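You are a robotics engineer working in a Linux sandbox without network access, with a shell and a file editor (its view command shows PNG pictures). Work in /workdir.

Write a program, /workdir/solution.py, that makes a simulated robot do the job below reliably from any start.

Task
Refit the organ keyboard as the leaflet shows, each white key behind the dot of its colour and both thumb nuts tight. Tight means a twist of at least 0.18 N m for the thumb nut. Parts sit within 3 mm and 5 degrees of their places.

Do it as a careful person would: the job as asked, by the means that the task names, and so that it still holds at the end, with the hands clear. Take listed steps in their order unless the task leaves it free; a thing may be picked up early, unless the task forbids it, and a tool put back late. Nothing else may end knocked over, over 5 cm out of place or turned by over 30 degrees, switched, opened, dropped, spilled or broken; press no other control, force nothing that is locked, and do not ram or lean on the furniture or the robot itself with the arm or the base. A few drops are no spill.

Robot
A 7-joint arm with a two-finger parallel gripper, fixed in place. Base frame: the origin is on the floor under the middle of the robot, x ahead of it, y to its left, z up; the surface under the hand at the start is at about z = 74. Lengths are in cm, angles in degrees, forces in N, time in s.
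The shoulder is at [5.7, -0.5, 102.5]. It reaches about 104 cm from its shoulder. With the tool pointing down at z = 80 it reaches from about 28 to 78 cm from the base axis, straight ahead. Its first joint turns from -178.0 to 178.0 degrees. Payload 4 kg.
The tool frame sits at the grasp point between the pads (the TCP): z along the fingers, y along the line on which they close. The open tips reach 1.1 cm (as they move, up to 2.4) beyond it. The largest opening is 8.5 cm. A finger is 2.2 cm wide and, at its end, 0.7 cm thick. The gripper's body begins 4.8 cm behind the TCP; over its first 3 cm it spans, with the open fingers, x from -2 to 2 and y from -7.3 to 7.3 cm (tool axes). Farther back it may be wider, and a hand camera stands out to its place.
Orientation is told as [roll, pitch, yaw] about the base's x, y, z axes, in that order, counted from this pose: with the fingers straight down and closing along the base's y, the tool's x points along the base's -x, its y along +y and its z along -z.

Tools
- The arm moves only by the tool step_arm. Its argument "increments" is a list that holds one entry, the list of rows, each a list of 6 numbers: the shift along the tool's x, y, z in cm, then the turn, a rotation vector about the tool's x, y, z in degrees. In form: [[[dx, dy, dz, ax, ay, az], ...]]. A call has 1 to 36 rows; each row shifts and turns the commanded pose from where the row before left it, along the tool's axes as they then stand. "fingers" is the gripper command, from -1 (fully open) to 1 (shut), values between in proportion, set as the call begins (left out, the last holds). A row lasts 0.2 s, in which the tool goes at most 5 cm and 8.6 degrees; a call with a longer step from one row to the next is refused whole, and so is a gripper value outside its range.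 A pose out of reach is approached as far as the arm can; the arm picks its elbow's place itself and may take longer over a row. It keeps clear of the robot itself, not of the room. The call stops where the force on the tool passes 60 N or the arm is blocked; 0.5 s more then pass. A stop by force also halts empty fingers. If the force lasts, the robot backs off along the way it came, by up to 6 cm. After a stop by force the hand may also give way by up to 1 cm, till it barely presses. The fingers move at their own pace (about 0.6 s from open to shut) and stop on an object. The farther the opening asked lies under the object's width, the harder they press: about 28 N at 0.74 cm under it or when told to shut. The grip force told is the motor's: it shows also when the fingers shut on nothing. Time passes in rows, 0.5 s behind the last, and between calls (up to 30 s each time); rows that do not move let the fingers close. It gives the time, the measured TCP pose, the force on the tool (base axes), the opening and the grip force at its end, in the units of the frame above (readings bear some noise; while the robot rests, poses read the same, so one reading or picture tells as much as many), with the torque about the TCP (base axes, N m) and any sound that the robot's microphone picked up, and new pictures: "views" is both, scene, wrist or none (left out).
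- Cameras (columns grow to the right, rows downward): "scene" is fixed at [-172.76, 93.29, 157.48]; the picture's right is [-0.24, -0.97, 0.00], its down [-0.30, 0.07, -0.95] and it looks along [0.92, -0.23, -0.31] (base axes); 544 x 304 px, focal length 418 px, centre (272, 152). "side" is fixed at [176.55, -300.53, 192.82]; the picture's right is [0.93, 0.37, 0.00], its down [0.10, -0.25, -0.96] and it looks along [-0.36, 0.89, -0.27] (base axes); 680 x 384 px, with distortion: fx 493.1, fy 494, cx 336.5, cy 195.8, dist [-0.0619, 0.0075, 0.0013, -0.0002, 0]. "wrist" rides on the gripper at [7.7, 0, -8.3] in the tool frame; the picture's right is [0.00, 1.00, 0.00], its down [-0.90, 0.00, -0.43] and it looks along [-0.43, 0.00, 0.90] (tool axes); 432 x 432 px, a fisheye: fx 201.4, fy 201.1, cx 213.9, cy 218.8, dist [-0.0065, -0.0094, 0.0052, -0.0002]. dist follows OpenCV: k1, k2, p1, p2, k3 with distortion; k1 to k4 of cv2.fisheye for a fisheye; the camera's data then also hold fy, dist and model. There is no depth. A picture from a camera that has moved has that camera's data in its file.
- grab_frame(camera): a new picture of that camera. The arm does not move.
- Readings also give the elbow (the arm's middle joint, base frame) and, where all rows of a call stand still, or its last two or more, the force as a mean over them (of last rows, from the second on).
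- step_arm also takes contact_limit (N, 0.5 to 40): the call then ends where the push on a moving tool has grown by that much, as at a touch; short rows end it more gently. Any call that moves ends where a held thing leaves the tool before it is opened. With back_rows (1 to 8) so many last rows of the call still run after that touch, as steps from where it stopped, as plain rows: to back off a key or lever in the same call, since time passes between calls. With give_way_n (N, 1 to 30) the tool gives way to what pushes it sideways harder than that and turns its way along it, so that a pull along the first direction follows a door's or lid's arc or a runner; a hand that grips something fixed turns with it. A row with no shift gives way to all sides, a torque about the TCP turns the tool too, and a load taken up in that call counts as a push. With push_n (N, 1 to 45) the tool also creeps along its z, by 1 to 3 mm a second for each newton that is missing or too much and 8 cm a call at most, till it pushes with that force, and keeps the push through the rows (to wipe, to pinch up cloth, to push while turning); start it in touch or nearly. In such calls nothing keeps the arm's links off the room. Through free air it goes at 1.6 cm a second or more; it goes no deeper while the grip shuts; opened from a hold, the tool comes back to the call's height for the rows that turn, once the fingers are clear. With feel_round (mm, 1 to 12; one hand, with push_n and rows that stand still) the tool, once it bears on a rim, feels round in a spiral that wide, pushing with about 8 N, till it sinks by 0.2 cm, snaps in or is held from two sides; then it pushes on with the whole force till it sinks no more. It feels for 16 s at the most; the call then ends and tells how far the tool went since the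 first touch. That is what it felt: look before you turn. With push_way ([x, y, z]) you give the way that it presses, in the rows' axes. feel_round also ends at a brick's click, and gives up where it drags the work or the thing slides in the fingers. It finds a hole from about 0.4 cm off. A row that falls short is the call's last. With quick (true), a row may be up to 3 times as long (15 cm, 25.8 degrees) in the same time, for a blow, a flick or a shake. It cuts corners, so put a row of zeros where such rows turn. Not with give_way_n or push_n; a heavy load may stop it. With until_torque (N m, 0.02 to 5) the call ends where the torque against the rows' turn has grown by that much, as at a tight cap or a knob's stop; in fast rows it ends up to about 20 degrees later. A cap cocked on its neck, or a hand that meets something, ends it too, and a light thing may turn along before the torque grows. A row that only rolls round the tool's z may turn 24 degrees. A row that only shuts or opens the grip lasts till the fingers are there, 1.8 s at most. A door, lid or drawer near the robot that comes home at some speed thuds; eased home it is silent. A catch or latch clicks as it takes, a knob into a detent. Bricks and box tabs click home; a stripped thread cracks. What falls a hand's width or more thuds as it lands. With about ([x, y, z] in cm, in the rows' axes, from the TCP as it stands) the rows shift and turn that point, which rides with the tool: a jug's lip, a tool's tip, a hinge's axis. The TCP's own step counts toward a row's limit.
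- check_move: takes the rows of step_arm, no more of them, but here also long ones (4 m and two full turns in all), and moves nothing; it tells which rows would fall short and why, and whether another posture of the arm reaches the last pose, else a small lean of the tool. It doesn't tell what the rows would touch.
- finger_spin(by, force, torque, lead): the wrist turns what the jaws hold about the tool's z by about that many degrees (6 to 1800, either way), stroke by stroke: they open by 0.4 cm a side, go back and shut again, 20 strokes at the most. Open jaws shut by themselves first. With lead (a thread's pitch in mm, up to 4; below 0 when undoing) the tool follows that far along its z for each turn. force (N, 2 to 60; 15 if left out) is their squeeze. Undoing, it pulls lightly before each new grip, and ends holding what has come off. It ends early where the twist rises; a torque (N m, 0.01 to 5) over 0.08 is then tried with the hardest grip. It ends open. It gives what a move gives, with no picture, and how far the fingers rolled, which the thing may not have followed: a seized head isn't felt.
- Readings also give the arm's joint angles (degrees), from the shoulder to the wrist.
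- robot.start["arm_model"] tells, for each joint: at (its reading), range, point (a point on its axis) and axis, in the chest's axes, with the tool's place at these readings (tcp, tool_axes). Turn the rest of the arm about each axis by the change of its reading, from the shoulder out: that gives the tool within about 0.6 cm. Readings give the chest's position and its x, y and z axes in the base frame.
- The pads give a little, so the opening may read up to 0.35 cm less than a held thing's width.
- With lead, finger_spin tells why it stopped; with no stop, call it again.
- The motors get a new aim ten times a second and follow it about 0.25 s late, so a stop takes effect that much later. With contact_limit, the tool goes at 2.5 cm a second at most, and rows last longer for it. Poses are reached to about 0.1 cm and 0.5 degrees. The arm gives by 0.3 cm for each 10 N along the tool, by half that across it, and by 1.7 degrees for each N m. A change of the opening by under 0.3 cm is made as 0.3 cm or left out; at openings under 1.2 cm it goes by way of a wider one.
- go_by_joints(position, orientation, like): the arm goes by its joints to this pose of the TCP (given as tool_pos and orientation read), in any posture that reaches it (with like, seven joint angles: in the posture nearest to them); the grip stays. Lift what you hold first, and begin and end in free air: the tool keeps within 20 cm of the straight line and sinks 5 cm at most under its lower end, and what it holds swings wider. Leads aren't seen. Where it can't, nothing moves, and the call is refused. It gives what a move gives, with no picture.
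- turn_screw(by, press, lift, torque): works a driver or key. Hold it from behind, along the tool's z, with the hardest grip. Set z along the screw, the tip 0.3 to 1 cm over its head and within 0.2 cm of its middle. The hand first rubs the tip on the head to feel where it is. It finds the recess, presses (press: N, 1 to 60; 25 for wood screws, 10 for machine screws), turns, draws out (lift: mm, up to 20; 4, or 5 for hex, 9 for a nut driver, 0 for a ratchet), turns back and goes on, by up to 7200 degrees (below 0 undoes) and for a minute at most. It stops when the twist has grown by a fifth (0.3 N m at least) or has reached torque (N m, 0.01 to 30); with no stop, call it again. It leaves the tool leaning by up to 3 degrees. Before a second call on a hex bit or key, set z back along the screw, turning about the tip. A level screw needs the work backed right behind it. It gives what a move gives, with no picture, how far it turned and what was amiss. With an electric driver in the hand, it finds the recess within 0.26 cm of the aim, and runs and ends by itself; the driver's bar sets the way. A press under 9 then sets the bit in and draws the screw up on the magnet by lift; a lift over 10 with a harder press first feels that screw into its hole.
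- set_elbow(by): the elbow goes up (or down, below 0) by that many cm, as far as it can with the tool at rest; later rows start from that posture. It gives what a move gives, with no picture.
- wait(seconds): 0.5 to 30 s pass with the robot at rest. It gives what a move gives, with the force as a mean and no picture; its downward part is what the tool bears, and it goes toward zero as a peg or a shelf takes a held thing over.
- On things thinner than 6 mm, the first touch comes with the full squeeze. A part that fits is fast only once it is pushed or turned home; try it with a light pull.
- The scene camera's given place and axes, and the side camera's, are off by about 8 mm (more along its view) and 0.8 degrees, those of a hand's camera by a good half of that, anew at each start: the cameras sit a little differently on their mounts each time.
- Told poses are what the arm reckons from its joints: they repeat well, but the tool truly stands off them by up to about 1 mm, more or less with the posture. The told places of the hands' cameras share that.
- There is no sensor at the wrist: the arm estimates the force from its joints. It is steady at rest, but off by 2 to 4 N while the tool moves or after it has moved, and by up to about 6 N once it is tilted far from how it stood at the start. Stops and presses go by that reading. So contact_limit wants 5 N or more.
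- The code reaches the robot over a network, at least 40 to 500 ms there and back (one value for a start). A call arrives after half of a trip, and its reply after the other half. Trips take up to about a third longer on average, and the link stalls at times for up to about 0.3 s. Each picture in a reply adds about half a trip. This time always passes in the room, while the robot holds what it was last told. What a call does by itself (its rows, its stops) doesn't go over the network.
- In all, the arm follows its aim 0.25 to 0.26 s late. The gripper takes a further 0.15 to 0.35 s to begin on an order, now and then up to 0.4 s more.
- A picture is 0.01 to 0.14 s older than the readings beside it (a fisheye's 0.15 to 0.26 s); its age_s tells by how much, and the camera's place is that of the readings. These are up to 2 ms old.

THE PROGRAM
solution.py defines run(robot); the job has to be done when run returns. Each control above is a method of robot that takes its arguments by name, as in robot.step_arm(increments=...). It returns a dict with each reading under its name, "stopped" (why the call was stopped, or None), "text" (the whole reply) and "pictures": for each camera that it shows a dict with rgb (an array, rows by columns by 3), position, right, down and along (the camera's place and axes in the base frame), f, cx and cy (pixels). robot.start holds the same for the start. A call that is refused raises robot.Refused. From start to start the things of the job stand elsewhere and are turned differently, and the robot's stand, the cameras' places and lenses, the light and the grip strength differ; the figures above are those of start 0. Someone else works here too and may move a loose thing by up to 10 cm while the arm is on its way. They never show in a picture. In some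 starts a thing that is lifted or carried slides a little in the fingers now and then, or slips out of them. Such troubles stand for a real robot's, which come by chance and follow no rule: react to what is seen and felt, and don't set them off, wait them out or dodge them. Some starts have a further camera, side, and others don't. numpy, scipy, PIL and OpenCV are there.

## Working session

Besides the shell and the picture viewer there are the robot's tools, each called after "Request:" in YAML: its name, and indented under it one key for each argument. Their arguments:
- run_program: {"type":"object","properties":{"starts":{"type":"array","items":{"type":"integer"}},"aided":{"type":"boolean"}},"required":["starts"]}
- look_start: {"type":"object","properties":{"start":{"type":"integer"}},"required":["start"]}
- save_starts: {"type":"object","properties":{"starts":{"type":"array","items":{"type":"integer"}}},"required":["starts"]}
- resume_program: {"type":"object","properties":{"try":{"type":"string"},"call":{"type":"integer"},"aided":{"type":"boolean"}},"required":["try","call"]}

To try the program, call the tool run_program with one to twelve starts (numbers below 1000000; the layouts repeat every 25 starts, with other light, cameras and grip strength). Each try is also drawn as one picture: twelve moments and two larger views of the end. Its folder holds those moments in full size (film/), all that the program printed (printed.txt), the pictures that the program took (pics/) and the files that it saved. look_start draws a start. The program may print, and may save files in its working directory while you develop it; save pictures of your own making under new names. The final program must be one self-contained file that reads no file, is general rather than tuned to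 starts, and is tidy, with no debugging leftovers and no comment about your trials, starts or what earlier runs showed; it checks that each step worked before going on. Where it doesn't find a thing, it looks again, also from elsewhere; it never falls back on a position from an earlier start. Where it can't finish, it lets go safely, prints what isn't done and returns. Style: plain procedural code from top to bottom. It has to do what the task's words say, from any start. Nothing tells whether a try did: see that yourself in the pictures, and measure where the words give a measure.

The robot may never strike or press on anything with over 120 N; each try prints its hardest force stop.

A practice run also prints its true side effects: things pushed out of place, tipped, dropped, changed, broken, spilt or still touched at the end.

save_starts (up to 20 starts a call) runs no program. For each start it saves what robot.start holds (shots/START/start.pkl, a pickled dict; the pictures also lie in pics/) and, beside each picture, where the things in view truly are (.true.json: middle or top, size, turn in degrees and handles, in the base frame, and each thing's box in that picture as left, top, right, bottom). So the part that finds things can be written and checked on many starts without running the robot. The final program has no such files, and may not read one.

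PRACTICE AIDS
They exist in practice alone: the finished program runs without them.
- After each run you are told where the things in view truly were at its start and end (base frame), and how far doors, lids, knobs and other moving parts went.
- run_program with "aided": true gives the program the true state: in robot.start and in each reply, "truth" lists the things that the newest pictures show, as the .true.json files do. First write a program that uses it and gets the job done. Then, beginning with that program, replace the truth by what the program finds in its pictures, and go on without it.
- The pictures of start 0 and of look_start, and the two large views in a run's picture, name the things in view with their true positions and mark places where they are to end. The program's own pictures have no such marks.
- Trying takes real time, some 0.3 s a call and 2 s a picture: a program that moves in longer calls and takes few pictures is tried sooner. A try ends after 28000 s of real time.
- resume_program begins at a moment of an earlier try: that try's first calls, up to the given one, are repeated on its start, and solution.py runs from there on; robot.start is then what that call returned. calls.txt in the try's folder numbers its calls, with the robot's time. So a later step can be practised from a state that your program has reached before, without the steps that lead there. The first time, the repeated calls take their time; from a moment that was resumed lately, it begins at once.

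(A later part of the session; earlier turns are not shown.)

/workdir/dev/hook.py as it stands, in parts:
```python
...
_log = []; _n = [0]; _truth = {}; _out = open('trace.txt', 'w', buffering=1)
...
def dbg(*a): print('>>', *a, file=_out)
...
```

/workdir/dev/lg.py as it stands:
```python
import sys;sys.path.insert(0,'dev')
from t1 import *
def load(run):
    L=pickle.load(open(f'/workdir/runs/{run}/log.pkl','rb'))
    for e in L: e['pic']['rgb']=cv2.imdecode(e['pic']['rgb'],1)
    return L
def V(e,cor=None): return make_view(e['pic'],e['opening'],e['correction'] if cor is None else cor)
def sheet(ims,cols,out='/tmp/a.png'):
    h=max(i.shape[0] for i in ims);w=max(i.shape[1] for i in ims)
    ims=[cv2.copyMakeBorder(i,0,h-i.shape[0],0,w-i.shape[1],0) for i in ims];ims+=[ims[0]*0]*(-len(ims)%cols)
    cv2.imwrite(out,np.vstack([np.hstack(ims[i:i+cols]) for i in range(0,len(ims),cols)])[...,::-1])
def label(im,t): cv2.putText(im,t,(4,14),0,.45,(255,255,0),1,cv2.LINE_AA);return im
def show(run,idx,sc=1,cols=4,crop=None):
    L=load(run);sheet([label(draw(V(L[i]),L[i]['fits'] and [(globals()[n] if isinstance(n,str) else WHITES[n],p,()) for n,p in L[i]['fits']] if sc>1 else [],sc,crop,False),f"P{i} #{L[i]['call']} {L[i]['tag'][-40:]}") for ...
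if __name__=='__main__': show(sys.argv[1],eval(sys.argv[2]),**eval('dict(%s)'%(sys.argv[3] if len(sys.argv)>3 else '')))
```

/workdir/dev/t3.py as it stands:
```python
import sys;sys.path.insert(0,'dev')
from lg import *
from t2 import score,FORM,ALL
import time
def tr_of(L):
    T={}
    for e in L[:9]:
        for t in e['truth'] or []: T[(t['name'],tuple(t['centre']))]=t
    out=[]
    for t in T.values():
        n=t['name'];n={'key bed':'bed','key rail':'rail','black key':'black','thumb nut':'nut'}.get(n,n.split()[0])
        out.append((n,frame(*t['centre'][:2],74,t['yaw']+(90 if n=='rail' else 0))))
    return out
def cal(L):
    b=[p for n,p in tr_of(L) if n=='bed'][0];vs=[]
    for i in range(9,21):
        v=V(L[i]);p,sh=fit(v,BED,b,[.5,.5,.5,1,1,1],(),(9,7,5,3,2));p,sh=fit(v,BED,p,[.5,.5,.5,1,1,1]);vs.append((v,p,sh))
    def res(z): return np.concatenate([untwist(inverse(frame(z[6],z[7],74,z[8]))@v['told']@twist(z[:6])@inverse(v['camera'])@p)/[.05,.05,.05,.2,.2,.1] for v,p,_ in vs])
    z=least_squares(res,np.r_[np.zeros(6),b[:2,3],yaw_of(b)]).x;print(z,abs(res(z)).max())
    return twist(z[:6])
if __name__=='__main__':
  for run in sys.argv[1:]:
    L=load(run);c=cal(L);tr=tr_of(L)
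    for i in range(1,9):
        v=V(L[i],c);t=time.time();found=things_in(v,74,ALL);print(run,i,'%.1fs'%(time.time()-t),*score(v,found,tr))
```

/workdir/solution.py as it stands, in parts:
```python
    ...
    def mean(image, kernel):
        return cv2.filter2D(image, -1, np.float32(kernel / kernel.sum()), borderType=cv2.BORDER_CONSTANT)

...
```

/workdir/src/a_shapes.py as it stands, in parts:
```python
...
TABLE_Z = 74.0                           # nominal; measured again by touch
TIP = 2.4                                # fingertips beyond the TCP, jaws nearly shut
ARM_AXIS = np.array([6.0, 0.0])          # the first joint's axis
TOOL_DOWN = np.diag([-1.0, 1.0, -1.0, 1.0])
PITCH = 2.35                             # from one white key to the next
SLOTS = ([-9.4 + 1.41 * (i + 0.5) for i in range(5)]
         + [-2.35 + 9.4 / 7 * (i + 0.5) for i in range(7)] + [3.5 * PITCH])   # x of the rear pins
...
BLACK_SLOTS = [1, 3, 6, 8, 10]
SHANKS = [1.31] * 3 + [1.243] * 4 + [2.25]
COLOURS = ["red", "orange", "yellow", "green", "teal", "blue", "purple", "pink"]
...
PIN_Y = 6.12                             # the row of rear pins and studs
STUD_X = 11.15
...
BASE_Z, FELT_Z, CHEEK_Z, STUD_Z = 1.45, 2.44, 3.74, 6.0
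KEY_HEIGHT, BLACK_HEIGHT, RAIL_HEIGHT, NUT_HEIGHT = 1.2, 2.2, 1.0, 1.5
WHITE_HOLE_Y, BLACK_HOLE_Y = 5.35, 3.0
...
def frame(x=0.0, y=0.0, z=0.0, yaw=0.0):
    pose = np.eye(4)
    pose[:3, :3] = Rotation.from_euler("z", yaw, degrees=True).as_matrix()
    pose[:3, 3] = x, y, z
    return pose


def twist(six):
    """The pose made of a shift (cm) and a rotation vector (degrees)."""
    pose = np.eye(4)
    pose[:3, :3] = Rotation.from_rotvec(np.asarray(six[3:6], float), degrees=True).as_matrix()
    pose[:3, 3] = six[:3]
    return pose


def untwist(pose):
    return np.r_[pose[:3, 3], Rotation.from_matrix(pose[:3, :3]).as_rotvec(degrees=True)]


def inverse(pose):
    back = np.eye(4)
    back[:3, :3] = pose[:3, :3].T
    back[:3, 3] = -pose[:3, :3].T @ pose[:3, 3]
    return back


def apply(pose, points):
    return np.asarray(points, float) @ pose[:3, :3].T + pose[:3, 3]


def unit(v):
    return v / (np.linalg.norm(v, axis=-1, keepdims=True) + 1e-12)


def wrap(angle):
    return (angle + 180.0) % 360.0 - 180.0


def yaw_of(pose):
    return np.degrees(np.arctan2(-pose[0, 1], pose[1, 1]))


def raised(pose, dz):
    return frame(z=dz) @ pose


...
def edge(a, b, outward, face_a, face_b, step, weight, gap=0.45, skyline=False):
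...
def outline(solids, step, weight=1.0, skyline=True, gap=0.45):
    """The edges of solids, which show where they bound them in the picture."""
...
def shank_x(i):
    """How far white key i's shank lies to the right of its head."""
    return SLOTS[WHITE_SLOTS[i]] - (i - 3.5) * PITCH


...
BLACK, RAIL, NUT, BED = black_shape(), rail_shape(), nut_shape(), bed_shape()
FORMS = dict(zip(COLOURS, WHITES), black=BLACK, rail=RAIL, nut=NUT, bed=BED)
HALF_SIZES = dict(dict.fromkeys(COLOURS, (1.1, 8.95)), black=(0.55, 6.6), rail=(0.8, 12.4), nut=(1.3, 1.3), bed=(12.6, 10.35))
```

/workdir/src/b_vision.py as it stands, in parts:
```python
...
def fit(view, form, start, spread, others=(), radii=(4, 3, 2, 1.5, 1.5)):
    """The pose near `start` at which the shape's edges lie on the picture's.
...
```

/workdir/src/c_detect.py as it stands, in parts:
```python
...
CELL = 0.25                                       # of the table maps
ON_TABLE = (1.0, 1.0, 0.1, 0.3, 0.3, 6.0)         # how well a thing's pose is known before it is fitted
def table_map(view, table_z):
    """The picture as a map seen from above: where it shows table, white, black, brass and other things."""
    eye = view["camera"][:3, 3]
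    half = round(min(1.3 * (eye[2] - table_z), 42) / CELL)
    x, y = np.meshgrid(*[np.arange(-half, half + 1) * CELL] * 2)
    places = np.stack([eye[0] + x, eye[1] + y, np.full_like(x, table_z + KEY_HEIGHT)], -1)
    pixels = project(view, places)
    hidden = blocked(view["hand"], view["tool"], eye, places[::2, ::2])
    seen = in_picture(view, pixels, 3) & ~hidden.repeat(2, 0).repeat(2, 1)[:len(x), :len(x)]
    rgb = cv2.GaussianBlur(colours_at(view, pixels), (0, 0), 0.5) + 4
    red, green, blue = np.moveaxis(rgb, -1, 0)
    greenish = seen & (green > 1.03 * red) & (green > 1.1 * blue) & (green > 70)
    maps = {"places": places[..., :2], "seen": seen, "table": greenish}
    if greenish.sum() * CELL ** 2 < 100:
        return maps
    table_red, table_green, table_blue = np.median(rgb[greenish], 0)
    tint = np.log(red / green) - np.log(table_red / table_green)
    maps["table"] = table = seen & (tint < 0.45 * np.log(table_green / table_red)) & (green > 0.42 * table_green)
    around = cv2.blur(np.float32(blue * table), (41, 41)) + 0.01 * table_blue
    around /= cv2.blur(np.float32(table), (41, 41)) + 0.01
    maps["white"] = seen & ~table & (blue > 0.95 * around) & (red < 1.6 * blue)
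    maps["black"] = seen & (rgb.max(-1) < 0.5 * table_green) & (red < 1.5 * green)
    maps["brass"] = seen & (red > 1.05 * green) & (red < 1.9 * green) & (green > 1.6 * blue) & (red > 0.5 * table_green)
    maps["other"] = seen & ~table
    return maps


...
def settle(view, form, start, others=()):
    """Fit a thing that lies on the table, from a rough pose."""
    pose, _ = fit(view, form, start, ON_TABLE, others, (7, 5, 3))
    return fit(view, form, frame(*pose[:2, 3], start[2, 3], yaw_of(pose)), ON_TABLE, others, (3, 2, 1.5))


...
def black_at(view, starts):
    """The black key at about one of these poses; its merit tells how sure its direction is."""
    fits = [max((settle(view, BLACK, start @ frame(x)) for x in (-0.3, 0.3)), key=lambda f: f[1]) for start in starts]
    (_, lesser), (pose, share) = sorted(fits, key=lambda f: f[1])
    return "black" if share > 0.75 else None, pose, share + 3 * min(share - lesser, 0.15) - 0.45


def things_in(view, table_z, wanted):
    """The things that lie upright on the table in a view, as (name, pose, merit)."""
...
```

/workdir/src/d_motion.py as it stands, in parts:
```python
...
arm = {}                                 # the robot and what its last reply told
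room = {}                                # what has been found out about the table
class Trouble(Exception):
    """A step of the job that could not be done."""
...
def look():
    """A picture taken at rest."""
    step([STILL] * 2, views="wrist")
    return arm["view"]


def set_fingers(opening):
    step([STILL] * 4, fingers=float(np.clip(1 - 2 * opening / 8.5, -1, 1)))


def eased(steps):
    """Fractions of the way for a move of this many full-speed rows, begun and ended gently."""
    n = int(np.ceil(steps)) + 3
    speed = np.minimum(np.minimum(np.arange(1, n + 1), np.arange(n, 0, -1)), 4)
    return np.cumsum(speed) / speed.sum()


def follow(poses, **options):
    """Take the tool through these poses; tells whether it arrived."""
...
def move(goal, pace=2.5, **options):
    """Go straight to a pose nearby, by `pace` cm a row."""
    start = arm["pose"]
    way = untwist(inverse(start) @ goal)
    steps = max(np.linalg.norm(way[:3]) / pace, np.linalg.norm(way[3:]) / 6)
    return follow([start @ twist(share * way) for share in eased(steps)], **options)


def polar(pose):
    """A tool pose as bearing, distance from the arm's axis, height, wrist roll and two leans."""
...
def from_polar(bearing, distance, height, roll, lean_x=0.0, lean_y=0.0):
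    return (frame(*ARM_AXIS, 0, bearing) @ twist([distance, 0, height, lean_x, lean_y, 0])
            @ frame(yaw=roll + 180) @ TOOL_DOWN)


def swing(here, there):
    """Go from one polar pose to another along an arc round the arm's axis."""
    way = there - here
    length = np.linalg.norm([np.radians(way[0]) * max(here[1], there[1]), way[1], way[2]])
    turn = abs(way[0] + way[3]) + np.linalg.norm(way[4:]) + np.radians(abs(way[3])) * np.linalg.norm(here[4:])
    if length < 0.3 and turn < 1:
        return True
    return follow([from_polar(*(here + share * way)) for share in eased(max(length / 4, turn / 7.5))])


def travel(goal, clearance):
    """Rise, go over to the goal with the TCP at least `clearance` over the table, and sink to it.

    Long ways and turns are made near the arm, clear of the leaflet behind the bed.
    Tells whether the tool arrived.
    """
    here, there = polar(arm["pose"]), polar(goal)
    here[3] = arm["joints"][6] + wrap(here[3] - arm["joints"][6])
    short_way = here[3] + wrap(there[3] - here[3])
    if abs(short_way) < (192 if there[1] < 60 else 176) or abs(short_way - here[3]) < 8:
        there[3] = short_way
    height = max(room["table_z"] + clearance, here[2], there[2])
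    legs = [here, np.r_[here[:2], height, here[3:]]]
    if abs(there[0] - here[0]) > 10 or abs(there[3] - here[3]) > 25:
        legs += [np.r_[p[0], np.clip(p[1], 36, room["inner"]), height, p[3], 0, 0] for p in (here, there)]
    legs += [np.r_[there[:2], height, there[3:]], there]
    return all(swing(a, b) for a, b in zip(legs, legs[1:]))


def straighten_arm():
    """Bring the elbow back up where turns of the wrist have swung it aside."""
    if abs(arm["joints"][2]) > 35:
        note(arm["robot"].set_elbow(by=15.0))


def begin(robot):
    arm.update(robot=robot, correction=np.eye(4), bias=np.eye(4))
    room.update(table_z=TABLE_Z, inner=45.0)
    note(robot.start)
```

View /tmp/a.png

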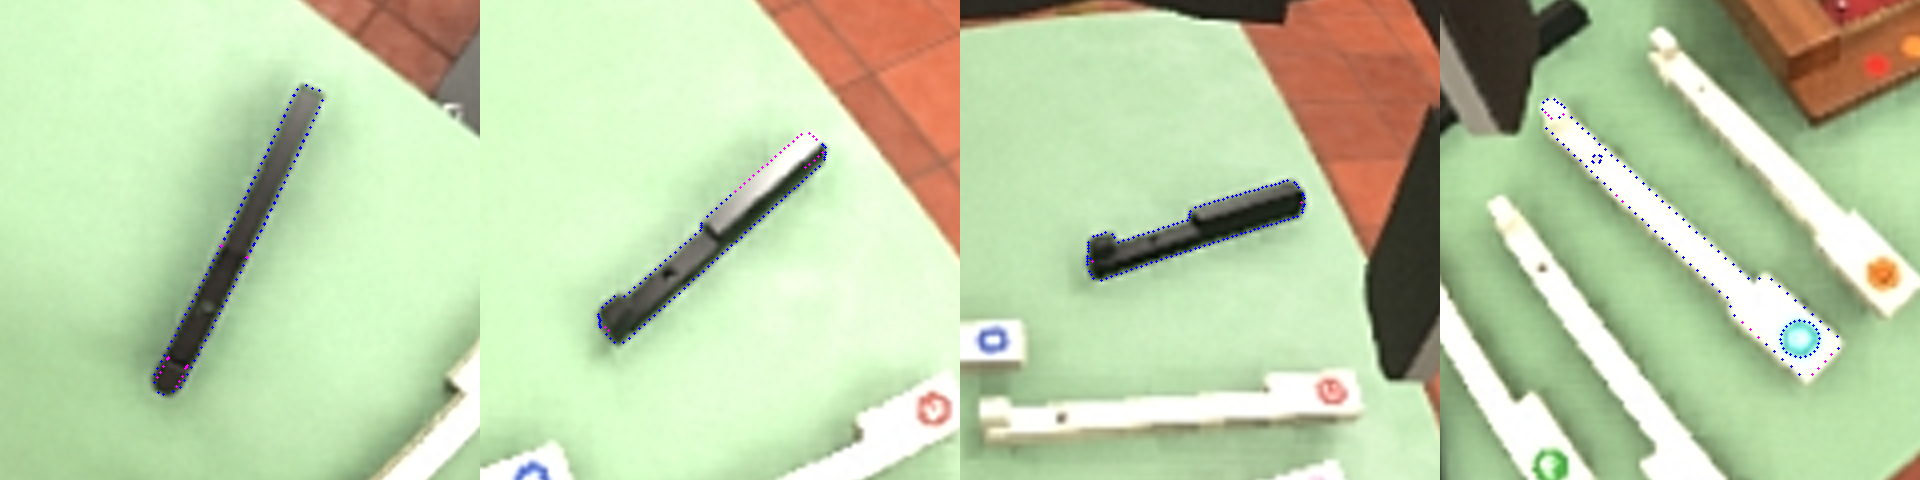

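```bash
cd /workdir && python3 - <<'E'
s=open('src/c_detect.py').read()
s=s.replace('''    maps["black"] = seen & (rgb.max(-1) < 0.5 * table_green) & (red < 1.5 * green)
''','''    maps["black"] = (seen & ~table & (red < 1.5 * green)) * np.clip(1.4 - rgb.max(-1) / table_green, 0.3, 1)
''')
s=s.replace('''    fits = [max((settle(view, BLACK, start @ frame(x)) for x in (-0.3, 0.3)), key=lambda f: f[1]) for start in starts]
''','''    nudges = [frame(x, y) for x in (-0.3, 0.3) for y in (-0.5, 0.5)]
    fits = [max((settle(view, BLACK, start @ nudge) for nudge in nudges), key=lambda f: f[1]) for start in starts]
''').replace('"black" if share > 0.75 else None','"black" if share > 0.72 else None')
open('src/c_detect.py','w').write(s)

s=open('src/d_motion.py').read()
a=s.index("def swing");b=s.index("def straighten_arm")
s=s[:a]+'''def swing(here, there):
    """Go from one polar pose to another in a straight line, which bends only to keep off the arm's foot."""
    shares = np.linspace(0, 1, 41)[:, None]
    ends = [from_polar(*p)[:2, 3] - ARM_AXIS for p in (here, there)]
    x, y = (ends[0] + shares * (ends[1] - ends[0])).T
    path = here + shares * (there - here)
    path[:, 0] = np.degrees(np.arctan2(y, x))
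    path[:, 1] = np.maximum(np.hypot(x, y), min(here[1], there[1], 34))
    poses = [from_polar(*p) for p in path]
    ways = np.array([untwist(inverse(a) @ b) for a, b in zip(poses, poses[1:])])
    rows = np.r_[0, np.cumsum(np.maximum(np.linalg.norm(ways[:, :3], axis=1) / 4, np.linalg.norm(ways[:, 3:], axis=1) / 7.5))]
    if rows[-1] < 0.1:
        return True
    return follow([from_polar(*[np.interp(share * rows[-1], rows, column) for column in path.T]) for share in eased(rows[-1])])


def in_lane(point):
    """A polar pose drawn in, where it lies farther out, to the line along the table through the bed."""
    place = from_polar(*point)[:2, 3]
    outward, depth = room["lane"]
    place -= outward * max(place @ outward - depth, 0)
    return np.r_[polar(frame(*place))[:2], point[2:4], 0, 0]


def travel(goal, clearance):
    """Rise, go over to the goal with the TCP at least `clearance` over the table, and sink to it.

    Long ways and turns are made in the lane, clear of the leaflet behind the bed.
    Tells whether the tool arrived.
    """
    here, there = polar(arm["pose"]), polar(goal)
    here[3] = arm["joints"][6] + wrap(here[3] - arm["joints"][6])
    short_way = here[3] + wrap(there[3] - here[3])
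    if abs(short_way) < (195 if there[1] < 60 else 176) or abs(short_way - here[3]) < 8:
        there[3] = short_way
    height = max(room["table_z"] + clearance, here[2], there[2])
    legs = [np.r_[p[:2], height, p[3:]] for p in (here, there)]
    if abs(there[0] - here[0]) > 10 or abs(there[3] - here[3]) > 25:
        legs[1:1] = [in_lane(p) for p in legs]
    legs = [here] + legs + [there]
    return all(swing(a, b) for a, b in zip(legs, legs[1:]))


'''+s[b:]
s=s.replace('room.update(table_z=TABLE_Z, inner=45.0)','room.update(table_z=TABLE_Z, lane=(np.zeros(2), 0.0), bed=None, loose=[], fitted=[], spots=[])')
open('src/d_motion.py','w').write(s)
E
cat > src/e_survey.py <<'E'
# ---------------------------------------------------------------- getting to know the table

OVER_HEAD = frame(yaw=90) @ TOOL_DOWN             # jaws across a part, the camera over its front
PARTS = set(COLOURS) | {"black", "rail", "nut"}
ON_PLACE = (0.5, 0.5, 0.04, 0.1, 0.1, 1.5)        # how well the bed's pose is known before it is fitted


def table_beyond(view, bearing, side):
    """Whether the table goes on to this side of a bearing."""
    maps = table_map(view, room["table_z"])
    x, y = np.moveaxis(maps["places"] - ARM_AXIS, -1, 0)
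    beyond = (side * (np.degrees(np.arctan2(y, x)) - bearing) > 8) & (np.hypot(x, y) < 75)
    return (maps["table"] & beyond).sum() * CELL ** 2 > 150


def sweep(distance, roll):
    """Pictures of the whole table from high above."""
    views, first = [], polar(arm["pose"])[0]
    set_fingers(8.5)
    for side in (1, -1):
        for bearing in np.arange(first + 9 * side, 130 * side, 18 * side):
            travel(from_polar(bearing, distance, room["table_z"] + 24, roll), 24)
            views.append(look())
            if not table_beyond(views[-1], bearing + 0.11 * roll, side):
                break
    return views


def gap_to(thing, points):
    """How far points lie, seen from above, outside a thing's outline."""
    name, pose = thing[:2]
    return np.linalg.norm(np.clip(abs(apply(inverse(pose), points)[..., :2]) - HALF_SIZES[name], 0, None), axis=-1)


def list_parts(views):
    """Make the list of the loose parts anew, each from the view that shows it best."""
    found = []
    for view in views:
        view["camera"] = view["told"] @ arm["correction"]
        found += things_in(view, room["table_z"], PARTS)
    room["loose"] = []
    for name, pose, merit in sorted(found, key=lambda thing: -thing[2]):
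        clash = any(gap_to(other, pose[:3, 3]) < 0.6 for other in room["loose"] + [("bed", room["bed"])])
        twin = name not in ("black", "nut") and any(other[0] == name for other in room["loose"])
        if not clash and not twin:
            room["loose"].append((name, pose, merit))


def set_lane():
    """The line along the table through the bed, from the way the parts are spread out."""
    places = np.array([thing[1][:2, 3] for thing in room["loose"]] + [room["bed"][:2, 3]])
    outward = np.linalg.svd(places - places.mean(0))[2][-1] if len(places) > 8 else unit(places[-1] - ARM_AXIS)
    outward *= np.sign(outward @ (places[-1] - ARM_AXIS))
    room["lane"] = outward, outward @ places[-1]


def fitted_parts():
    return [(FORMS[name], room["bed"] @ seat) for name, seat in room["fitted"]]


def measure_bed(view, held=()):
    """Bring the bed's pose up to date from a view; tells whether it was found where it had been."""
    start = frame(*room["bed"][:2, 3], room["table_z"], yaw_of(room["bed"]))
    pose, share = fit(view, BED, start, ON_PLACE, fitted_parts() + list(held))
    if share > 0.55:
        room["bed"] = pose
    return share > 0.55


def find_bed():
    """Look for the bed over its last place, if there is one, and then all over the table."""
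    for attempt in range(3):
        if room["bed"] is not None and attempt == 0:
            bearing, distance = polar(room["bed"])[:2]
            travel(from_polar(bearing - 4, min(distance, 55), room["table_z"] + 24, 90), 24)
            views = [look()]
        else:
            views = sweep(45 + 3 * attempt, 90 if attempt != 1 else -90)
        beds = [thing for view in views for thing in things_in(view, room["table_z"], {"bed"})]
        if beds:
            room["bed"] = max(beds, key=lambda thing: thing[2])[1]
            return views
    raise Trouble("the key bed was not found")


def touch_bed():
    """Measure the table's height by a light touch of the fingertips on the floor of the bed."""
    set_fingers(0)
    spot = room["bed"] @ frame(0, 2.1, BASE_Z + TIP)
    spot = from_polar(*polar(spot)[:3], polar(arm["pose"])[3])
    travel(raised(spot, 6), 9)
    move(raised(spot, 1.0), contact_limit=6.0)
    touched = not move(raised(spot, -1.5), pace=0.15, contact_limit=6.0)
    if touched:
        room["table_z"] = look()["tool"][2, 3] - TIP - BASE_Z
    move(raised(spot, 7))
    set_fingers(8.5)
    return touched


def calibrate():
    """Find how the camera truly sits on the hand, from views of the bed; tells whether they agreed."""
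    sights = []
    for sideways, height, roll in ((0, 16, 130), (7, 12, 90), (-7, 12, 140), (0, 12, 20), (-7, 12, -90), (7, 12, -140)):
        bearing, distance = polar(room["bed"])[:2]
        travel(from_polar(bearing + np.degrees(sideways / distance), distance, room["table_z"] + height, roll), 12)
        view = look()
        pose, _ = fit(view, BED, room["bed"], (1, 1, 1, 1, 1, 2), (), (12, 9, 6, 4, 3))
        pose, share = fit(view, BED, pose, (1, 1, 1, 1, 1, 2))
        if share > 0.6:
            sights.append((view["told"], inverse(view["camera"]) @ pose))
            room["bed"] = frame(*pose[:2, 3], room["table_z"], yaw_of(pose))
    if len(sights) < 5:
        return False

    def misses(guess):
        bed = frame(guess[6], guess[7], room["table_z"], guess[8])
        return np.concatenate([untwist(inverse(bed) @ told @ twist(guess[:6]) @ seen) / [1, 1, 1, 5, 5, 3] for told, seen in sights])

    def solve():
        best = least_squares(misses, np.r_[np.zeros(6), room["bed"][:2, 3], yaw_of(room["bed"])])
        if abs(best.fun).max() > 0.2:
            return False
        arm["correction"] = twist(best.x[:6])
        room["bed"] = frame(best.x[6], best.x[7], room["table_z"], best.x[8])
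        return True

    return solve() and touch_bed() and solve()


def survey():
    """Find the bed, calibrate the camera on it and list the loose parts."""
    views = find_bed()
    for _ in range(4):
        if calibrate():
            list_parts(views)
            set_lane()
            return
        find_bed()
    raise Trouble("the hand camera could not be calibrated")
E
cat > src/f_handle.py <<'E'
# ---------------------------------------------------------------- picking up and putting down

REACH, HAND_LENGTH = 68.5, 31.0                   # with the tool down; from the wrist to the TCP
CARRY = 10.5                                      # the TCP's height over the table on the way
IN_HAND = (0.1, 1.0, 0.3, 4.0, 0.4, 0.6)          # how well a held part's pose is known before it is fitted

# Where the fingertips hold a part, and its width there. Keys that go in beside a cheek or
# another key's shank leave no room for a finger; they are held by their top edge.
GRIPS = {name: (shank_x(i), -0.3, 0.75 if i in (0, 3, 7) else 0.55, SHANKS[i]) for i, name in enumerate(COLOURS)}
GRIPS.update(black=(0, -1.0, 1.35, 1.08), rail=(0, 0, 0.5, 1.6), nut=(0, 0, 0.6, 2.6))


def usual_hold(name):
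    """A part's pose in the tool frame when it is held as intended."""
    return inverse(frame(*GRIPS[name][:3]) @ OVER_HEAD @ frame(z=-TIP))


def handy(name, pose):
    """The pose of a part that looks the same when turned, chosen for room round the fingers and an easy wrist."""
    others = [thing for thing in room["loose"] if gap_to(thing, pose[:3, 3]) > 0.3] + [("bed", room["bed"])]

    def merit(turned):
        roll = abs(polar(turned @ OVER_HEAD)[3])
        fingers = apply(turned, [[x, y, 0] for x in (-3.2, -2, 2, 3.2) for y in (-1.1, 1.1)])
        return min(min(gap_to(thing, fingers).min() for thing in others), 1.5) - abs(roll - 140) / 100 - (roll > 165)

    turns = {"rail": (0, 180), "nut": range(0, 360, 10)}.get(name, (0,))
    return max((pose @ frame(yaw=turn) for turn in turns), key=merit)


def grasp_pose(name, pose):
    """The tool's pose for gripping a part; it leans where the part lies beyond the reach of an upright hand."""
    tips = polar(pose @ frame(*GRIPS[name][:3]) @ OVER_HEAD)
    if tips[1] > 62:
        tips[3] = np.clip(tips[3], -172, 172)
    if tips[1] > REACH:
        tips[5] = -np.degrees(np.arcsin(min((tips[1] - REACH) / HAND_LENGTH, 0.55)))
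        lean = np.sin(np.radians(-tips[5]))
        low = lean * (abs(np.sin(np.radians(tips[3]))) * (GRIPS[name][3] / 2 + 1.4) + abs(np.cos(np.radians(tips[3]))) * 1.1)
        tips[2] = max(tips[2] - 0.3, room["table_z"] + 0.2 + low)
    return from_polar(*tips) @ frame(z=-TIP)


def forget(pose):
    room["loose"] = [thing for thing in room["loose"] if gap_to(thing, pose[:3, 3]) > 0.3]


def look_round(name, pose):
    """Look for a part round its last place, from two sides, and bring the list up to date."""
    forget(pose)
    set_fingers(8.5)
    found = []
    for roll in (90, -90):
        above = in_lane(np.r_[polar(pose)[:2], room["table_z"] + 20, roll, 0, 0])
        travel(from_polar(above[0] - 0.03 * roll, *above[1:]), CARRY)
        found += things_in(look(), room["table_z"], {name})
    for thing in sorted(found, key=lambda thing: -thing[2]):
        if all(gap_to(other, thing[1][:3, 3]) > 0.6 for other in room["loose"] + [("bed", room["bed"])]):
            room["loose"].append(thing)


def whereabouts(name):
    """Where a loose part of this kind was last seen; the table is searched again if none is listed."""
    for distance, roll in ((50, -90), (42, 90), (50, 135), (None, None)):
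        listed = [thing for thing in room["loose"] if thing[0] == name]
        if listed:
            return max(listed, key=lambda thing: thing[2])[1]
        if distance is not None:
            list_parts(sweep(min(distance, polar(room["bed"])[1]), roll))
    raise Trouble(f"no loose {name} part was found")


def measure_held(view, name, held):
    """The held part's pose in the tool frame, or None if it is not between the fingers."""
    if abs(arm["opening"] - GRIPS[name][3]) > 0.45:
        return None
    best = (None, 0.0)
    for slide, tip in ((0, 0), (0.7, 0), (-0.7, 0), (0, 6), (0, -6), (1.6, 0), (-1.6, 0), (0, 14), (0, -14)):
        start = view["tool"] @ held @ twist([0, slide, 0, tip, 0, 0])
        pose, _ = fit(view, FORMS[name], start, IN_HAND, (), (7, 5, 3))
        best = max(best, fit(view, FORMS[name], pose, IN_HAND, (), (2, 1.5, 1.5)), key=lambda f: f[1])
        if best[1] > 0.8:
            break
    return inverse(view["tool"]) @ best[0] if best[1] > 0.5 else None


def pick_up(name):
    """Grip a loose part and lift it; returns its pose in the tool frame, or None if that failed."""
    pose = handy(name, whereabouts(name))
    set_fingers(GRIPS[name][3] + 1.5)
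    travel(raised(grasp_pose(name, pose), 7), CARRY)
    straighten_arm()
    for _ in range(3):
        move(raised(grasp_pose(name, pose), 2.8), contact_limit=8.0)
        spread = np.array(ON_TABLE) * [1, 1, 1, 1, 1, 0.01 if name == "nut" else 1]
        seen, share = fit(look(), FORMS[name], pose, spread, (), (6, 4, 3, 2, 1.5))
        if share < 0.6:
            look_round(name, pose)
            return None
        shift, pose = np.linalg.norm(seen[:2, 3] - pose[:2, 3]), frame(*seen[:3, 3], yaw_of(seen))
        if shift < 0.4:
            break
    move(raised(grasp_pose(name, pose), 2.0))
    move(grasp_pose(name, pose), pace=0.4, contact_limit=8.0)
    if arm["pose"][2, 3] > grasp_pose(name, pose)[2, 3] + 0.25:
        move(raised(arm["pose"], 4))
        return None
    set_fingers(0)
    held = untwist(inverse(usual_hold(name)) @ inverse(arm["pose"]) @ pose)
    held = usual_hold(name) @ twist(held * [0, 1, 1, 1, 0, 0])
    move(raised(arm["pose"], 3.0), pace=1.0)
    held = measure_held(look(), name, held)
    if held is None:
        move(raised(arm["pose"], -2.6), contact_limit=6.0)
        set_fingers(GRIPS[name][3] + 1.5)
        return None
    forget(pose)
    if name in COLOURS:
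        room["spots"].append(frame(*pose[:2, 3], room["table_z"], yaw_of(pose)))
    return held


def well_held(name, held):
    """Whether a part sits in the fingers closely enough to what was intended to be fitted."""
    off = abs(untwist(inverse(usual_hold(name)) @ held))
    return off[1] < (0.4 if name == "nut" else 1.2) and off[2] < 0.25 and off[3] < (2.5 if name == "nut" else 5)


def put_down(name, held):
    """Lay the held part on a free spot near the arm, to take it anew."""
    def merit(spot):
        rim = apply(spot, [[0, y, 0] for y in np.linspace(-1, 1, 9) * HALF_SIZES[name][1]])
        gap = min(gap_to(thing, rim).min() for thing in room["loose"] + [("bed", room["bed"])])
        tool = polar(spot @ inverse(held))
        return (min(gap, 4) - np.linalg.norm(spot[:2, 3] - arm["pose"][:2, 3]) / 40 - max(tool[1] - 58, 0) / 3
                - abs(wrap(tool[3] - polar(arm["pose"])[3])) / 200)

    spots = [spot @ frame(0, y, 0, turn) for spot in room["spots"] for y in (-2, 0, 2) for turn in (0, 180)]
    spot = max(spots, key=merit)
    travel(raised(spot, 3.5) @ inverse(held), CARRY)
    now = measure_held(look(), name, held)
    if now is not None:
        move(raised(spot, 1.0) @ inverse(now), contact_limit=8.0)
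        move(raised(spot, -0.3) @ inverse(now), pace=0.2, contact_limit=6.0)
        set_fingers(GRIPS[name][3] + 1.2)
        room["loose"].append((name, spot, 1.0))
    move(raised(arm["pose"], 4))
E
cat > src/g_fit.py <<'E'
# ---------------------------------------------------------------- fitting the parts

WHITE_SEATS = [frame((i - 3.5) * PITCH, PIN_Y - WHITE_HOLE_Y, FELT_Z) for i in range(8)]
BLACK_SEATS = [frame(SLOTS[slot], PIN_Y - BLACK_HOLE_Y, FELT_Z) for slot in BLACK_SLOTS]
RAIL_SEAT = frame(0, PIN_Y, CHEEK_Z, 90)
NUT_SEATS = [frame(side * STUD_X, PIN_Y, CHEEK_Z + RAIL_HEIGHT) for side in (-1, 1)]


def end_misses(name, pose, seat):
    """How far the two ends of a part lie from where a seat in the bed wants them, in the seat's axes."""
    ends = [[0, side * 0.9 * HALF_SIZES[name][1], 0] for side in (-1, 1)]
    return apply(inverse(room["bed"] @ seat) @ pose, ends) - ends


def line_up(name, held, seat, tolerance):
    """Steer the held part by sight to a pose over the bed; returns its pose in the tool frame, or None if it is lost."""
    for _ in range(6):
        move(room["bed"] @ seat @ inverse(held), pace=0.8, contact_limit=10.0)
        view = look()
        held = measure_held(view, name, held)
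        if held is None:
            return None
        if not measure_bed(view, [(FORMS[name], view["tool"] @ held)]):
            find_bed()
            travel(room["bed"] @ raised(seat, 2) @ inverse(held), CARRY)
        elif abs(end_misses(name, view["tool"] @ held, seat)[:, :2]).max() < tolerance:
            break
    return held


def seated(view, name, seat):
    """Whether a view shows a part lying in its seat."""
    others = [(FORMS[other], room["bed"] @ place) for other, place in room["fitted"] if place is not seat]
    pose, share = fit(view, FORMS[name], room["bed"] @ seat, (0.2, 0.3, 0.5, 3, 0.5, 1), others, (6, 4, 3, 2, 1.5))
    return share > 0.5 and abs(end_misses(name, pose, seat)).max() < 0.25


def place_key(name, held, seat):
    """Lower a held key onto its pins and let go; tells whether it then lies in its seat."""
    travel(room["bed"] @ raised(seat, 4.5) @ inverse(held), CARRY)
    for attempt in range(5):
        held = line_up(name, held, raised(seat, 3.0), 0.15)
        if held is not None:
            held = line_up(name, held, raised(seat, 1.5), 0.04)
        if held is None:
            return False
        move(room["bed"] @ raised(seat, -0.15) @ inverse(held), pace=0.12, contact_limit=8.0)
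        view = look()
        held = measure_held(view, name, held)
        if held is None:
            return False
        if end_misses(name, view["tool"] @ held, seat)[:, 2].max() < 0.8:
            break
        move(raised(arm["pose"], 1.0))
    set_fingers(GRIPS[name][3] + 0.4)
    move(raised(arm["pose"], 2.0), pace=0.6)
    set_fingers(5)
    view = look()
    measure_bed(view, [(FORMS[name], room["bed"] @ seat)])
    return seated(view, name, seat)


def install(name, seat, place):
    """Fetch a part and fit it, again if it did not go in."""
    for _ in range(8):
        held = pick_up(name)
        if held is None:
            continue
        if not well_held(name, held):
            put_down(name, held)
        elif place(name, held, seat):
            room["fitted"].append((name, seat))
            return
        else:
            raise Trouble(f"the {name} part did not go in")
    raise Trouble(f"the {name} part could not be fitted")
E
cat > dev/x5.py <<'E'
def run(robot):
    begin(robot)
    survey()
    for name, seat in zip(COLOURS, WHITE_SEATS):
        install(name, seat, place_key)
    for seat in BLACK_SEATS:
        install("black", seat, place_key)
    travel(raised(room["bed"], 15) @ OVER_HEAD, 12); look()
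E
cat >> dev/hook.py <<'E'
def _wrap(fname, after):
    f = globals()[fname]
    def g(*a, **k):
        r = f(*a, **k); after(r, *a, **k); return r
    globals()[fname] = g
def _name(form): return [k for k, v in FORMS.items() if v is form][0]
_last = {}
def _fit(r, view, form, *a, **k):
    _last['fit'] = r
    if view is arm.get('view') and _log and _tb.extract_stack()[-3].name not in ('settle', 'white_at'):
        n = _name(form); _log[-1]['fits'] = [f for f in _log[-1]['fits'] if f[0] != n or n in ('black', 'nut') and np.linalg.norm(f[1][:3, 3] - r[0][:3, 3]) > 2] + [(n, r[0])]
_wrap('fit', _fit)
_wrap('measure_held', lambda r, v, n, h: dbg('held', n, None if r is None else untwist(inverse(usual_hold(n)) @ r), 'share %.2f' % _last['fit'][1]))
_wrap('measure_bed', lambda r, *a: dbg('bed', r, untwist(_last['fit'][0]), 'share %.2f' % _last['fit'][1]))
_wrap('end_misses', lambda r, n, *a: dbg('ends', n, r.ravel()))
_wrap('seated', lambda r, v, n, s: dbg('SEATED', n, r, 'share %.2f' % _last['fit'][1]))
_wrap('calibrate', lambda r: dbg('CAL', r, untwist(arm['correction']), room['table_z'], untwist(room['bed'])))
_wrap('list_parts', lambda r, v: dbg('PARTS', [(n, *np.round([*p[:2, 3], yaw_of(p), m], 1).tolist()) for n, p, m in room['loose']]))
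_wrap('pick_up', lambda r, n: dbg('PICK', n, r is not None))
_wrap('put_down', lambda r, n, h: dbg('PUT', n))
_wrap('look_round', lambda r, n, p: dbg('LOOKROUND', n, [(n, *np.round([*p[:2, 3], yaw_of(p), m], 1).tolist()) for k, p, m in room['loose'] if k == n]))
E
sed -i "s/(globals()\[n\] if isinstance(n,str) else WHITES\[n\],p,())/(FORMS[n],p,())/" dev/lg.py
dev/build.sh dev dev/x5.py
```

```text
(no output)
```

Request:
run_program:
  starts: [2]

```text
start 2: the program ran to its end; ended at 764 s after 437 calls; force stops 0; side effects: none; picture: runs/009_start2/film.png
truly, at the start (base frame, cm): key bed middle [53.7, 10.7, 77.0], turned -99.0 degrees; red dot key middle [44.4, -19.2, 75.2], turned -95.0 degrees; orange dot key middle [45.1, 27.7, 75.2], turned -90.0 degrees; yellow dot key middle [45.4, -6.7, 75.2], turned -87.0 degrees; green dot key middle [47.3, 43.4, 75.2], turned -91.0 degrees; teal dot key middle [45.2, 33.0, 75.2], turned -84.0 degrees; blue dot key middle [59.8, -25.0, 75.2], turned -98.0 degrees; purple dot key middle [42.0, 39.4, 75.2], turned -90.0 degrees; pink dot key middle [46.6, -12.6, 75.2], turned -83.0 degrees; black key middle [59.0, 35.8, 75.2], turned 4.0 degrees; black key middle [65.2, 35.1, 75.2], turned -14.0 degrees; black key middle [40.4, -30.0, 75.2], turned -75.0 degrees; black key middle [40.1, 50.0, 75.2], turned -117.0 degrees; black key middle [59.2, -13.8, 75.2], turned -171.0 degrees; key rail middle [36.5, 10.4, 74.5], turned -92.0 degrees; thumb nut middle [66.9, -10.3, 74.7], turned -14.0 degrees
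truly, at the end (base frame, cm): key bed middle [54.2, 10.6, 77.0], turned -101.0 degrees; red dot key middle [56.5, 18.6, 77.7], turned -101.0 degrees; orange dot key middle [56.0, 16.2, 77.7], turned -101.0 degrees; yellow dot key middle [55.6, 14.0, 77.7], turned -101.0 degrees; green dot key middle [55.2, 11.7, 77.7], turned -101.0 degrees; teal dot key middle [54.8, 9.4, 77.7], turned -101.0 degrees; blue dot key middle [54.3, 7.1, 77.7], turned -101.0 degrees; purple dot key middle [53.8, 4.7, 77.7], turned -101.0 degrees; pink dot key middle [53.4, 2.4, 77.7], turned -101.0 degrees; black key middle [59.0, 35.8, 75.2], turned 4.0 degrees; black key middle [65.2, 35.1, 75.2], turned -14.0 degrees; black key middle [40.4, -30.0, 75.2], turned -75.0 degrees; black key middle [40.1, 50.0, 75.2], turned -117.0 degrees; black key middle [60.8, 16.4, 78.6], turned -101.0 degrees; key rail middle [36.5, 10.4, 74.5], turned -92.0 degrees; thumb nut middle [66.9, -10.3, 74.7], turned -14.0 degrees
Traceback (most recent call last):
  File "solution.py", line 1052, in run
    _run(robot)
    ~~~~^^^^^^^
  File "solution.py", line 1025, in run
    install("black", seat, place_key)
    ~~~~~~~^^^^^^^^^^^^^^^^^^^^^^^^^^
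  File "solution.py", line 1015, in install
    raise Trouble(f"the {name} part did not go in")
<run_path>.Trouble: the black part did not go in

cpu 36.199011333
```

```bash
cd /workdir && grep -E ">> (CAL|PARTS|PICK|SEATED)" runs/009_start2/trace.txt | cut -c1-420; grep -n "PICK red" runs/009_start2/trace.txt; awk '/PICK red/{f=1} f{print} /SEATED red/{exit}' runs/009_start2/trace.txt | sed 's/install\///; s/place_key\///' | cut -c1-170
```

```text
>> CAL True [ 0.2   0.5  -0.11 -0.32  0.14 -0.22] 74.00640057975224 [ 53.66  10.75  74.01  -0.    -0.   -99.13]
>> PARTS [('black', 59.1, -13.8, -171.3, 0.8), ('black', 39.9, 50.0, -117.2, 0.8), ('black', 58.9, 35.8, 4.3, 0.8), ('rail', 36.4, 10.4, -2.2, 0.7), ('black', 65.1, 35.2, -13.5, 0.7), ('teal', 45.0, 33.0, -83.6, 0.7), ('black', 40.3, -29.9, -75.2, 0.7), ('orange', 45.0, 27.6, -89.5, 0.7), ('blue', 59.7, -24.9, -97.5, 0.7), ('green', 47.2, 43.4, -90.9, 0.7), ('purple', 41.9, 39.4, -89.9, 0.7), ('nut', 66.8, -10.3, 0.0
>> PICK red True
>> SEATED red True share 0.98
>> PICK orange True
>> SEATED orange True share 0.97
>> PICK yellow True
>> SEATED yellow True share 0.98
>> PICK green True
>> SEATED green True share 0.94
>> PICK teal True
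>> SEATED teal True share 0.99
>> PICK blue True
>> SEATED blue True share 0.98
>> PICK purple True
>> SEATED purple True share 0.98
>> PICK pink True
>> SEATED pink True share 0.97
>> PICK black True
>> SEATED black False share 0.45
57:>> PICK red True
>> PICK red True
  #53 t=115 travel/swing p=[ 44.09 -18.65  84.5 ] pol=[ -26.   42. -160.   -0.    0.] w=1.28 F=[-1.2 -1.8 -0.1] j3,7=8,-154  
  #54 t=123 travel/swing p=[50.35  8.14 84.65] pol=[10. 45. 61.  1. -0.] w=1.28 F=[-1.3 -1.9 -0.9] j3,7=-60,19  
  #55 t=127 travel/swing p=[52.56 18.95 84.4 ] pol=[ 22.  50. 149.  -0.   0.] w=1.28 F=[-1.  -1.1  0. ] j3,7=-75,102  
  #56 t=128 travel/swing p=[55.51 19.25 84.53] pol=[ 21.  53. 150.  -0.  -0.] w=1.28 F=[-0.2 -1.2  0.7] j3,7=-74,106  
  #57 t=130 travel/swing p=[55.56 19.2  84.09] pol=[ 21.  53. 149.  -0.  -1.] w=1.28 F=[ 0.2 -1.5  1. ] j3,7=-74,105  
  #58 t=131 line_up/move p=[55.51 19.18 82.56] pol=[ 21.  53. 150.  -0.  -0.] w=1.28 F=[-1.8 -0.8  0.4] j3,7=-73,105  
  #59 t=132 line_up/look P18 p=[55.51 19.17 82.57] pol=[ 21.  53. 150.  -0.  -0.] w=1.28 F=[-1.8 -0.7  0.4] j3,7=-73,105  
>> held red [-0.02 -0.03  0.03 -0.25  0.1  -0.04] share 0.98
>> bed True [ 53.7   10.75  74.01  -0.02   0.   -99.12] share 0.87
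>> ends red [ 0.07 -0.03 -0.    0.08 -0.03 -0.  ]
  #60 t=134 line_up/move p=[55.59 19.28 81.07] pol=[ 21.  53. 150.  -0.  -0.] w=1.28 F=[-1.3 -2.2  0.2] j3,7=-72,104  
  #61 t=135 line_up/look P19 p=[55.58 19.3  81.08] pol=[ 21.  53. 150.  -0.  -0.] w=1.28 F=[-1.1 -2.1  0. ] j3,7=-72,104  
>> held red [-0.02 -0.03  0.02 -0.22  0.17 -0.02] share 0.98
>> bed True [ 53.7   10.75  74.03  -0.07  -0.06 -99.09] share 0.86
>> ends red [-0.07  0.02 -0.01 -0.05  0.02 -0.  ]
  #62 t=136 line_up/move p=[55.49 19.21 81.12] pol=[ 21.  53. 150.  -0.  -0.] w=1.28 F=[-1.1 -2.   0.1] j3,7=-72,104  
  #63 t=137 line_up/look P20 p=[55.51 19.25 81.06] pol=[ 21.  53. 150.  -0.  -0.] w=1.28 F=[-1.1 -2.   0.2] j3,7=-72,104  
>> held red [-0.02 -0.03  0.02 -0.27  0.26 -0.05] share 0.98
>> bed True [ 53.71  10.76  74.02  -0.06  -0.05 -99.12] share 0.84
>> ends red [ 0.   -0.05 -0.01  0.02 -0.05 -0.01]
  #64 t=139 line_up/move p=[55.59 19.34 81.03] pol=[ 21.  53. 150.  -1.   0.] w=1.28 F=[-1.  -1.1  0.2] j3,7=-72,104  
  #65 t=140 line_up/look P21 p=[55.61 19.32 81.06] pol=[ 21.  53. 150.  -1.   0.] w=1.28 F=[-0.8 -1.2  0.4] j3,7=-72,104  
>> held red [-0.02 -0.03  0.02 -0.27  0.33 -0.04] share 0.98
>> bed True [ 53.72  10.76  74.02  -0.05  -0.05 -99.13] share 0.85
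>> ends red [-0.05  0.02 -0.01 -0.04  0.02 -0.01]
  #66 t=141 line_up/move p=[55.57 19.2  81.09] pol=[ 21.  53. 150.  -0.  -0.] w=1.28 F=[-1.  -0.7  0.5] j3,7=-72,104  
  #67 t=142 line_up/look P22 p=[55.57 19.18 81.05] pol=[ 21.  53. 150.  -0.  -0.] w=1.28 F=[-0.9 -0.6  0.4] j3,7=-72,104  
>> held red [-0.02 -0.03  0.03 -0.33  0.41 -0.07] share 0.98
>> bed True [ 53.7   10.75  74.02  -0.1   -0.08 -99.13] share 0.85
>> ends red [ 0.05  0.02 -0.    0.07  0.02 -0.03]
  #68 t=144 line_up/move p=[55.61 19.28 81.02] pol=[ 21.  53. 150.  -1.   0.] w=1.28 F=[-1.3 -0.8 -0.1] j3,7=-72,104  
  #69 t=145 line_up/look P23 p=[55.6  19.28 81.03] pol=[ 21.  53. 150.  -1.   0.] w=1.28 F=[-1.5 -1.  -0.2] j3,7=-72,104  
>> held red [-0.03 -0.03  0.02 -0.28  0.49 -0.05] share 0.98
>> bed True [ 53.71  10.76  74.03  -0.07  -0.04 -99.12] share 0.85
>> ends red [-0.01  0.03 -0.05  0.01  0.03 -0.05]
  #70 t=148 move p=[55.57 19.25 80.2 ] pol=[ 21.  53. 150.  -1.   0.] w=1.28 F=[-1.5 -2.   0.6] j3,7=-71,104 stopped in row 14: the force on the tool changed by as much a
  #71 t=149 look P24 p=[55.6  19.3  80.21] pol=[ 21.  53. 150.  -1.   0.] w=1.28 F=[-1.3 -2.   0.3] j3,7=-71,104  
>> held red [-0.03 -0.03  0.02 -0.25  0.56 -0.06] share 0.98
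>> ends red [-0.03  0.02  0.63 -0.01  0.02  0.64]
  #72 t=151 set_fingers p=[55.6  19.3  80.21] pol=[ 21.  53. 150.  -1.   0.] w=1.68 F=[-1.1 -1.7  0.3] j3,7=-71,104  
  #73 t=153 move p=[55.62 19.31 82.16] pol=[ 21.  53. 150.  -1.   0.] w=1.68 F=[-2.3 -1.1 -0.5] j3,7=-72,105  
  #74 t=155 set_fingers p=[55.62 19.31 82.16] pol=[ 21.  53. 150.  -1.   0.] w=4.99 F=[-2.2 -1.  -0.4] j3,7=-72,105  
  #75 t=156 look P25 p=[55.59 19.3  82.13] pol=[ 21.  53. 150.  -1.   0.] w=4.99 F=[-2.2 -1.2 -0.5] j3,7=-72,105  
>> bed True [ 53.69  10.75  74.02  -0.05  -0.06 -99.11] share 0.87
>> ends red [-0.   -0.    0.09  0.06 -0.    0.01]
>> SEATED red True share 0.98
```

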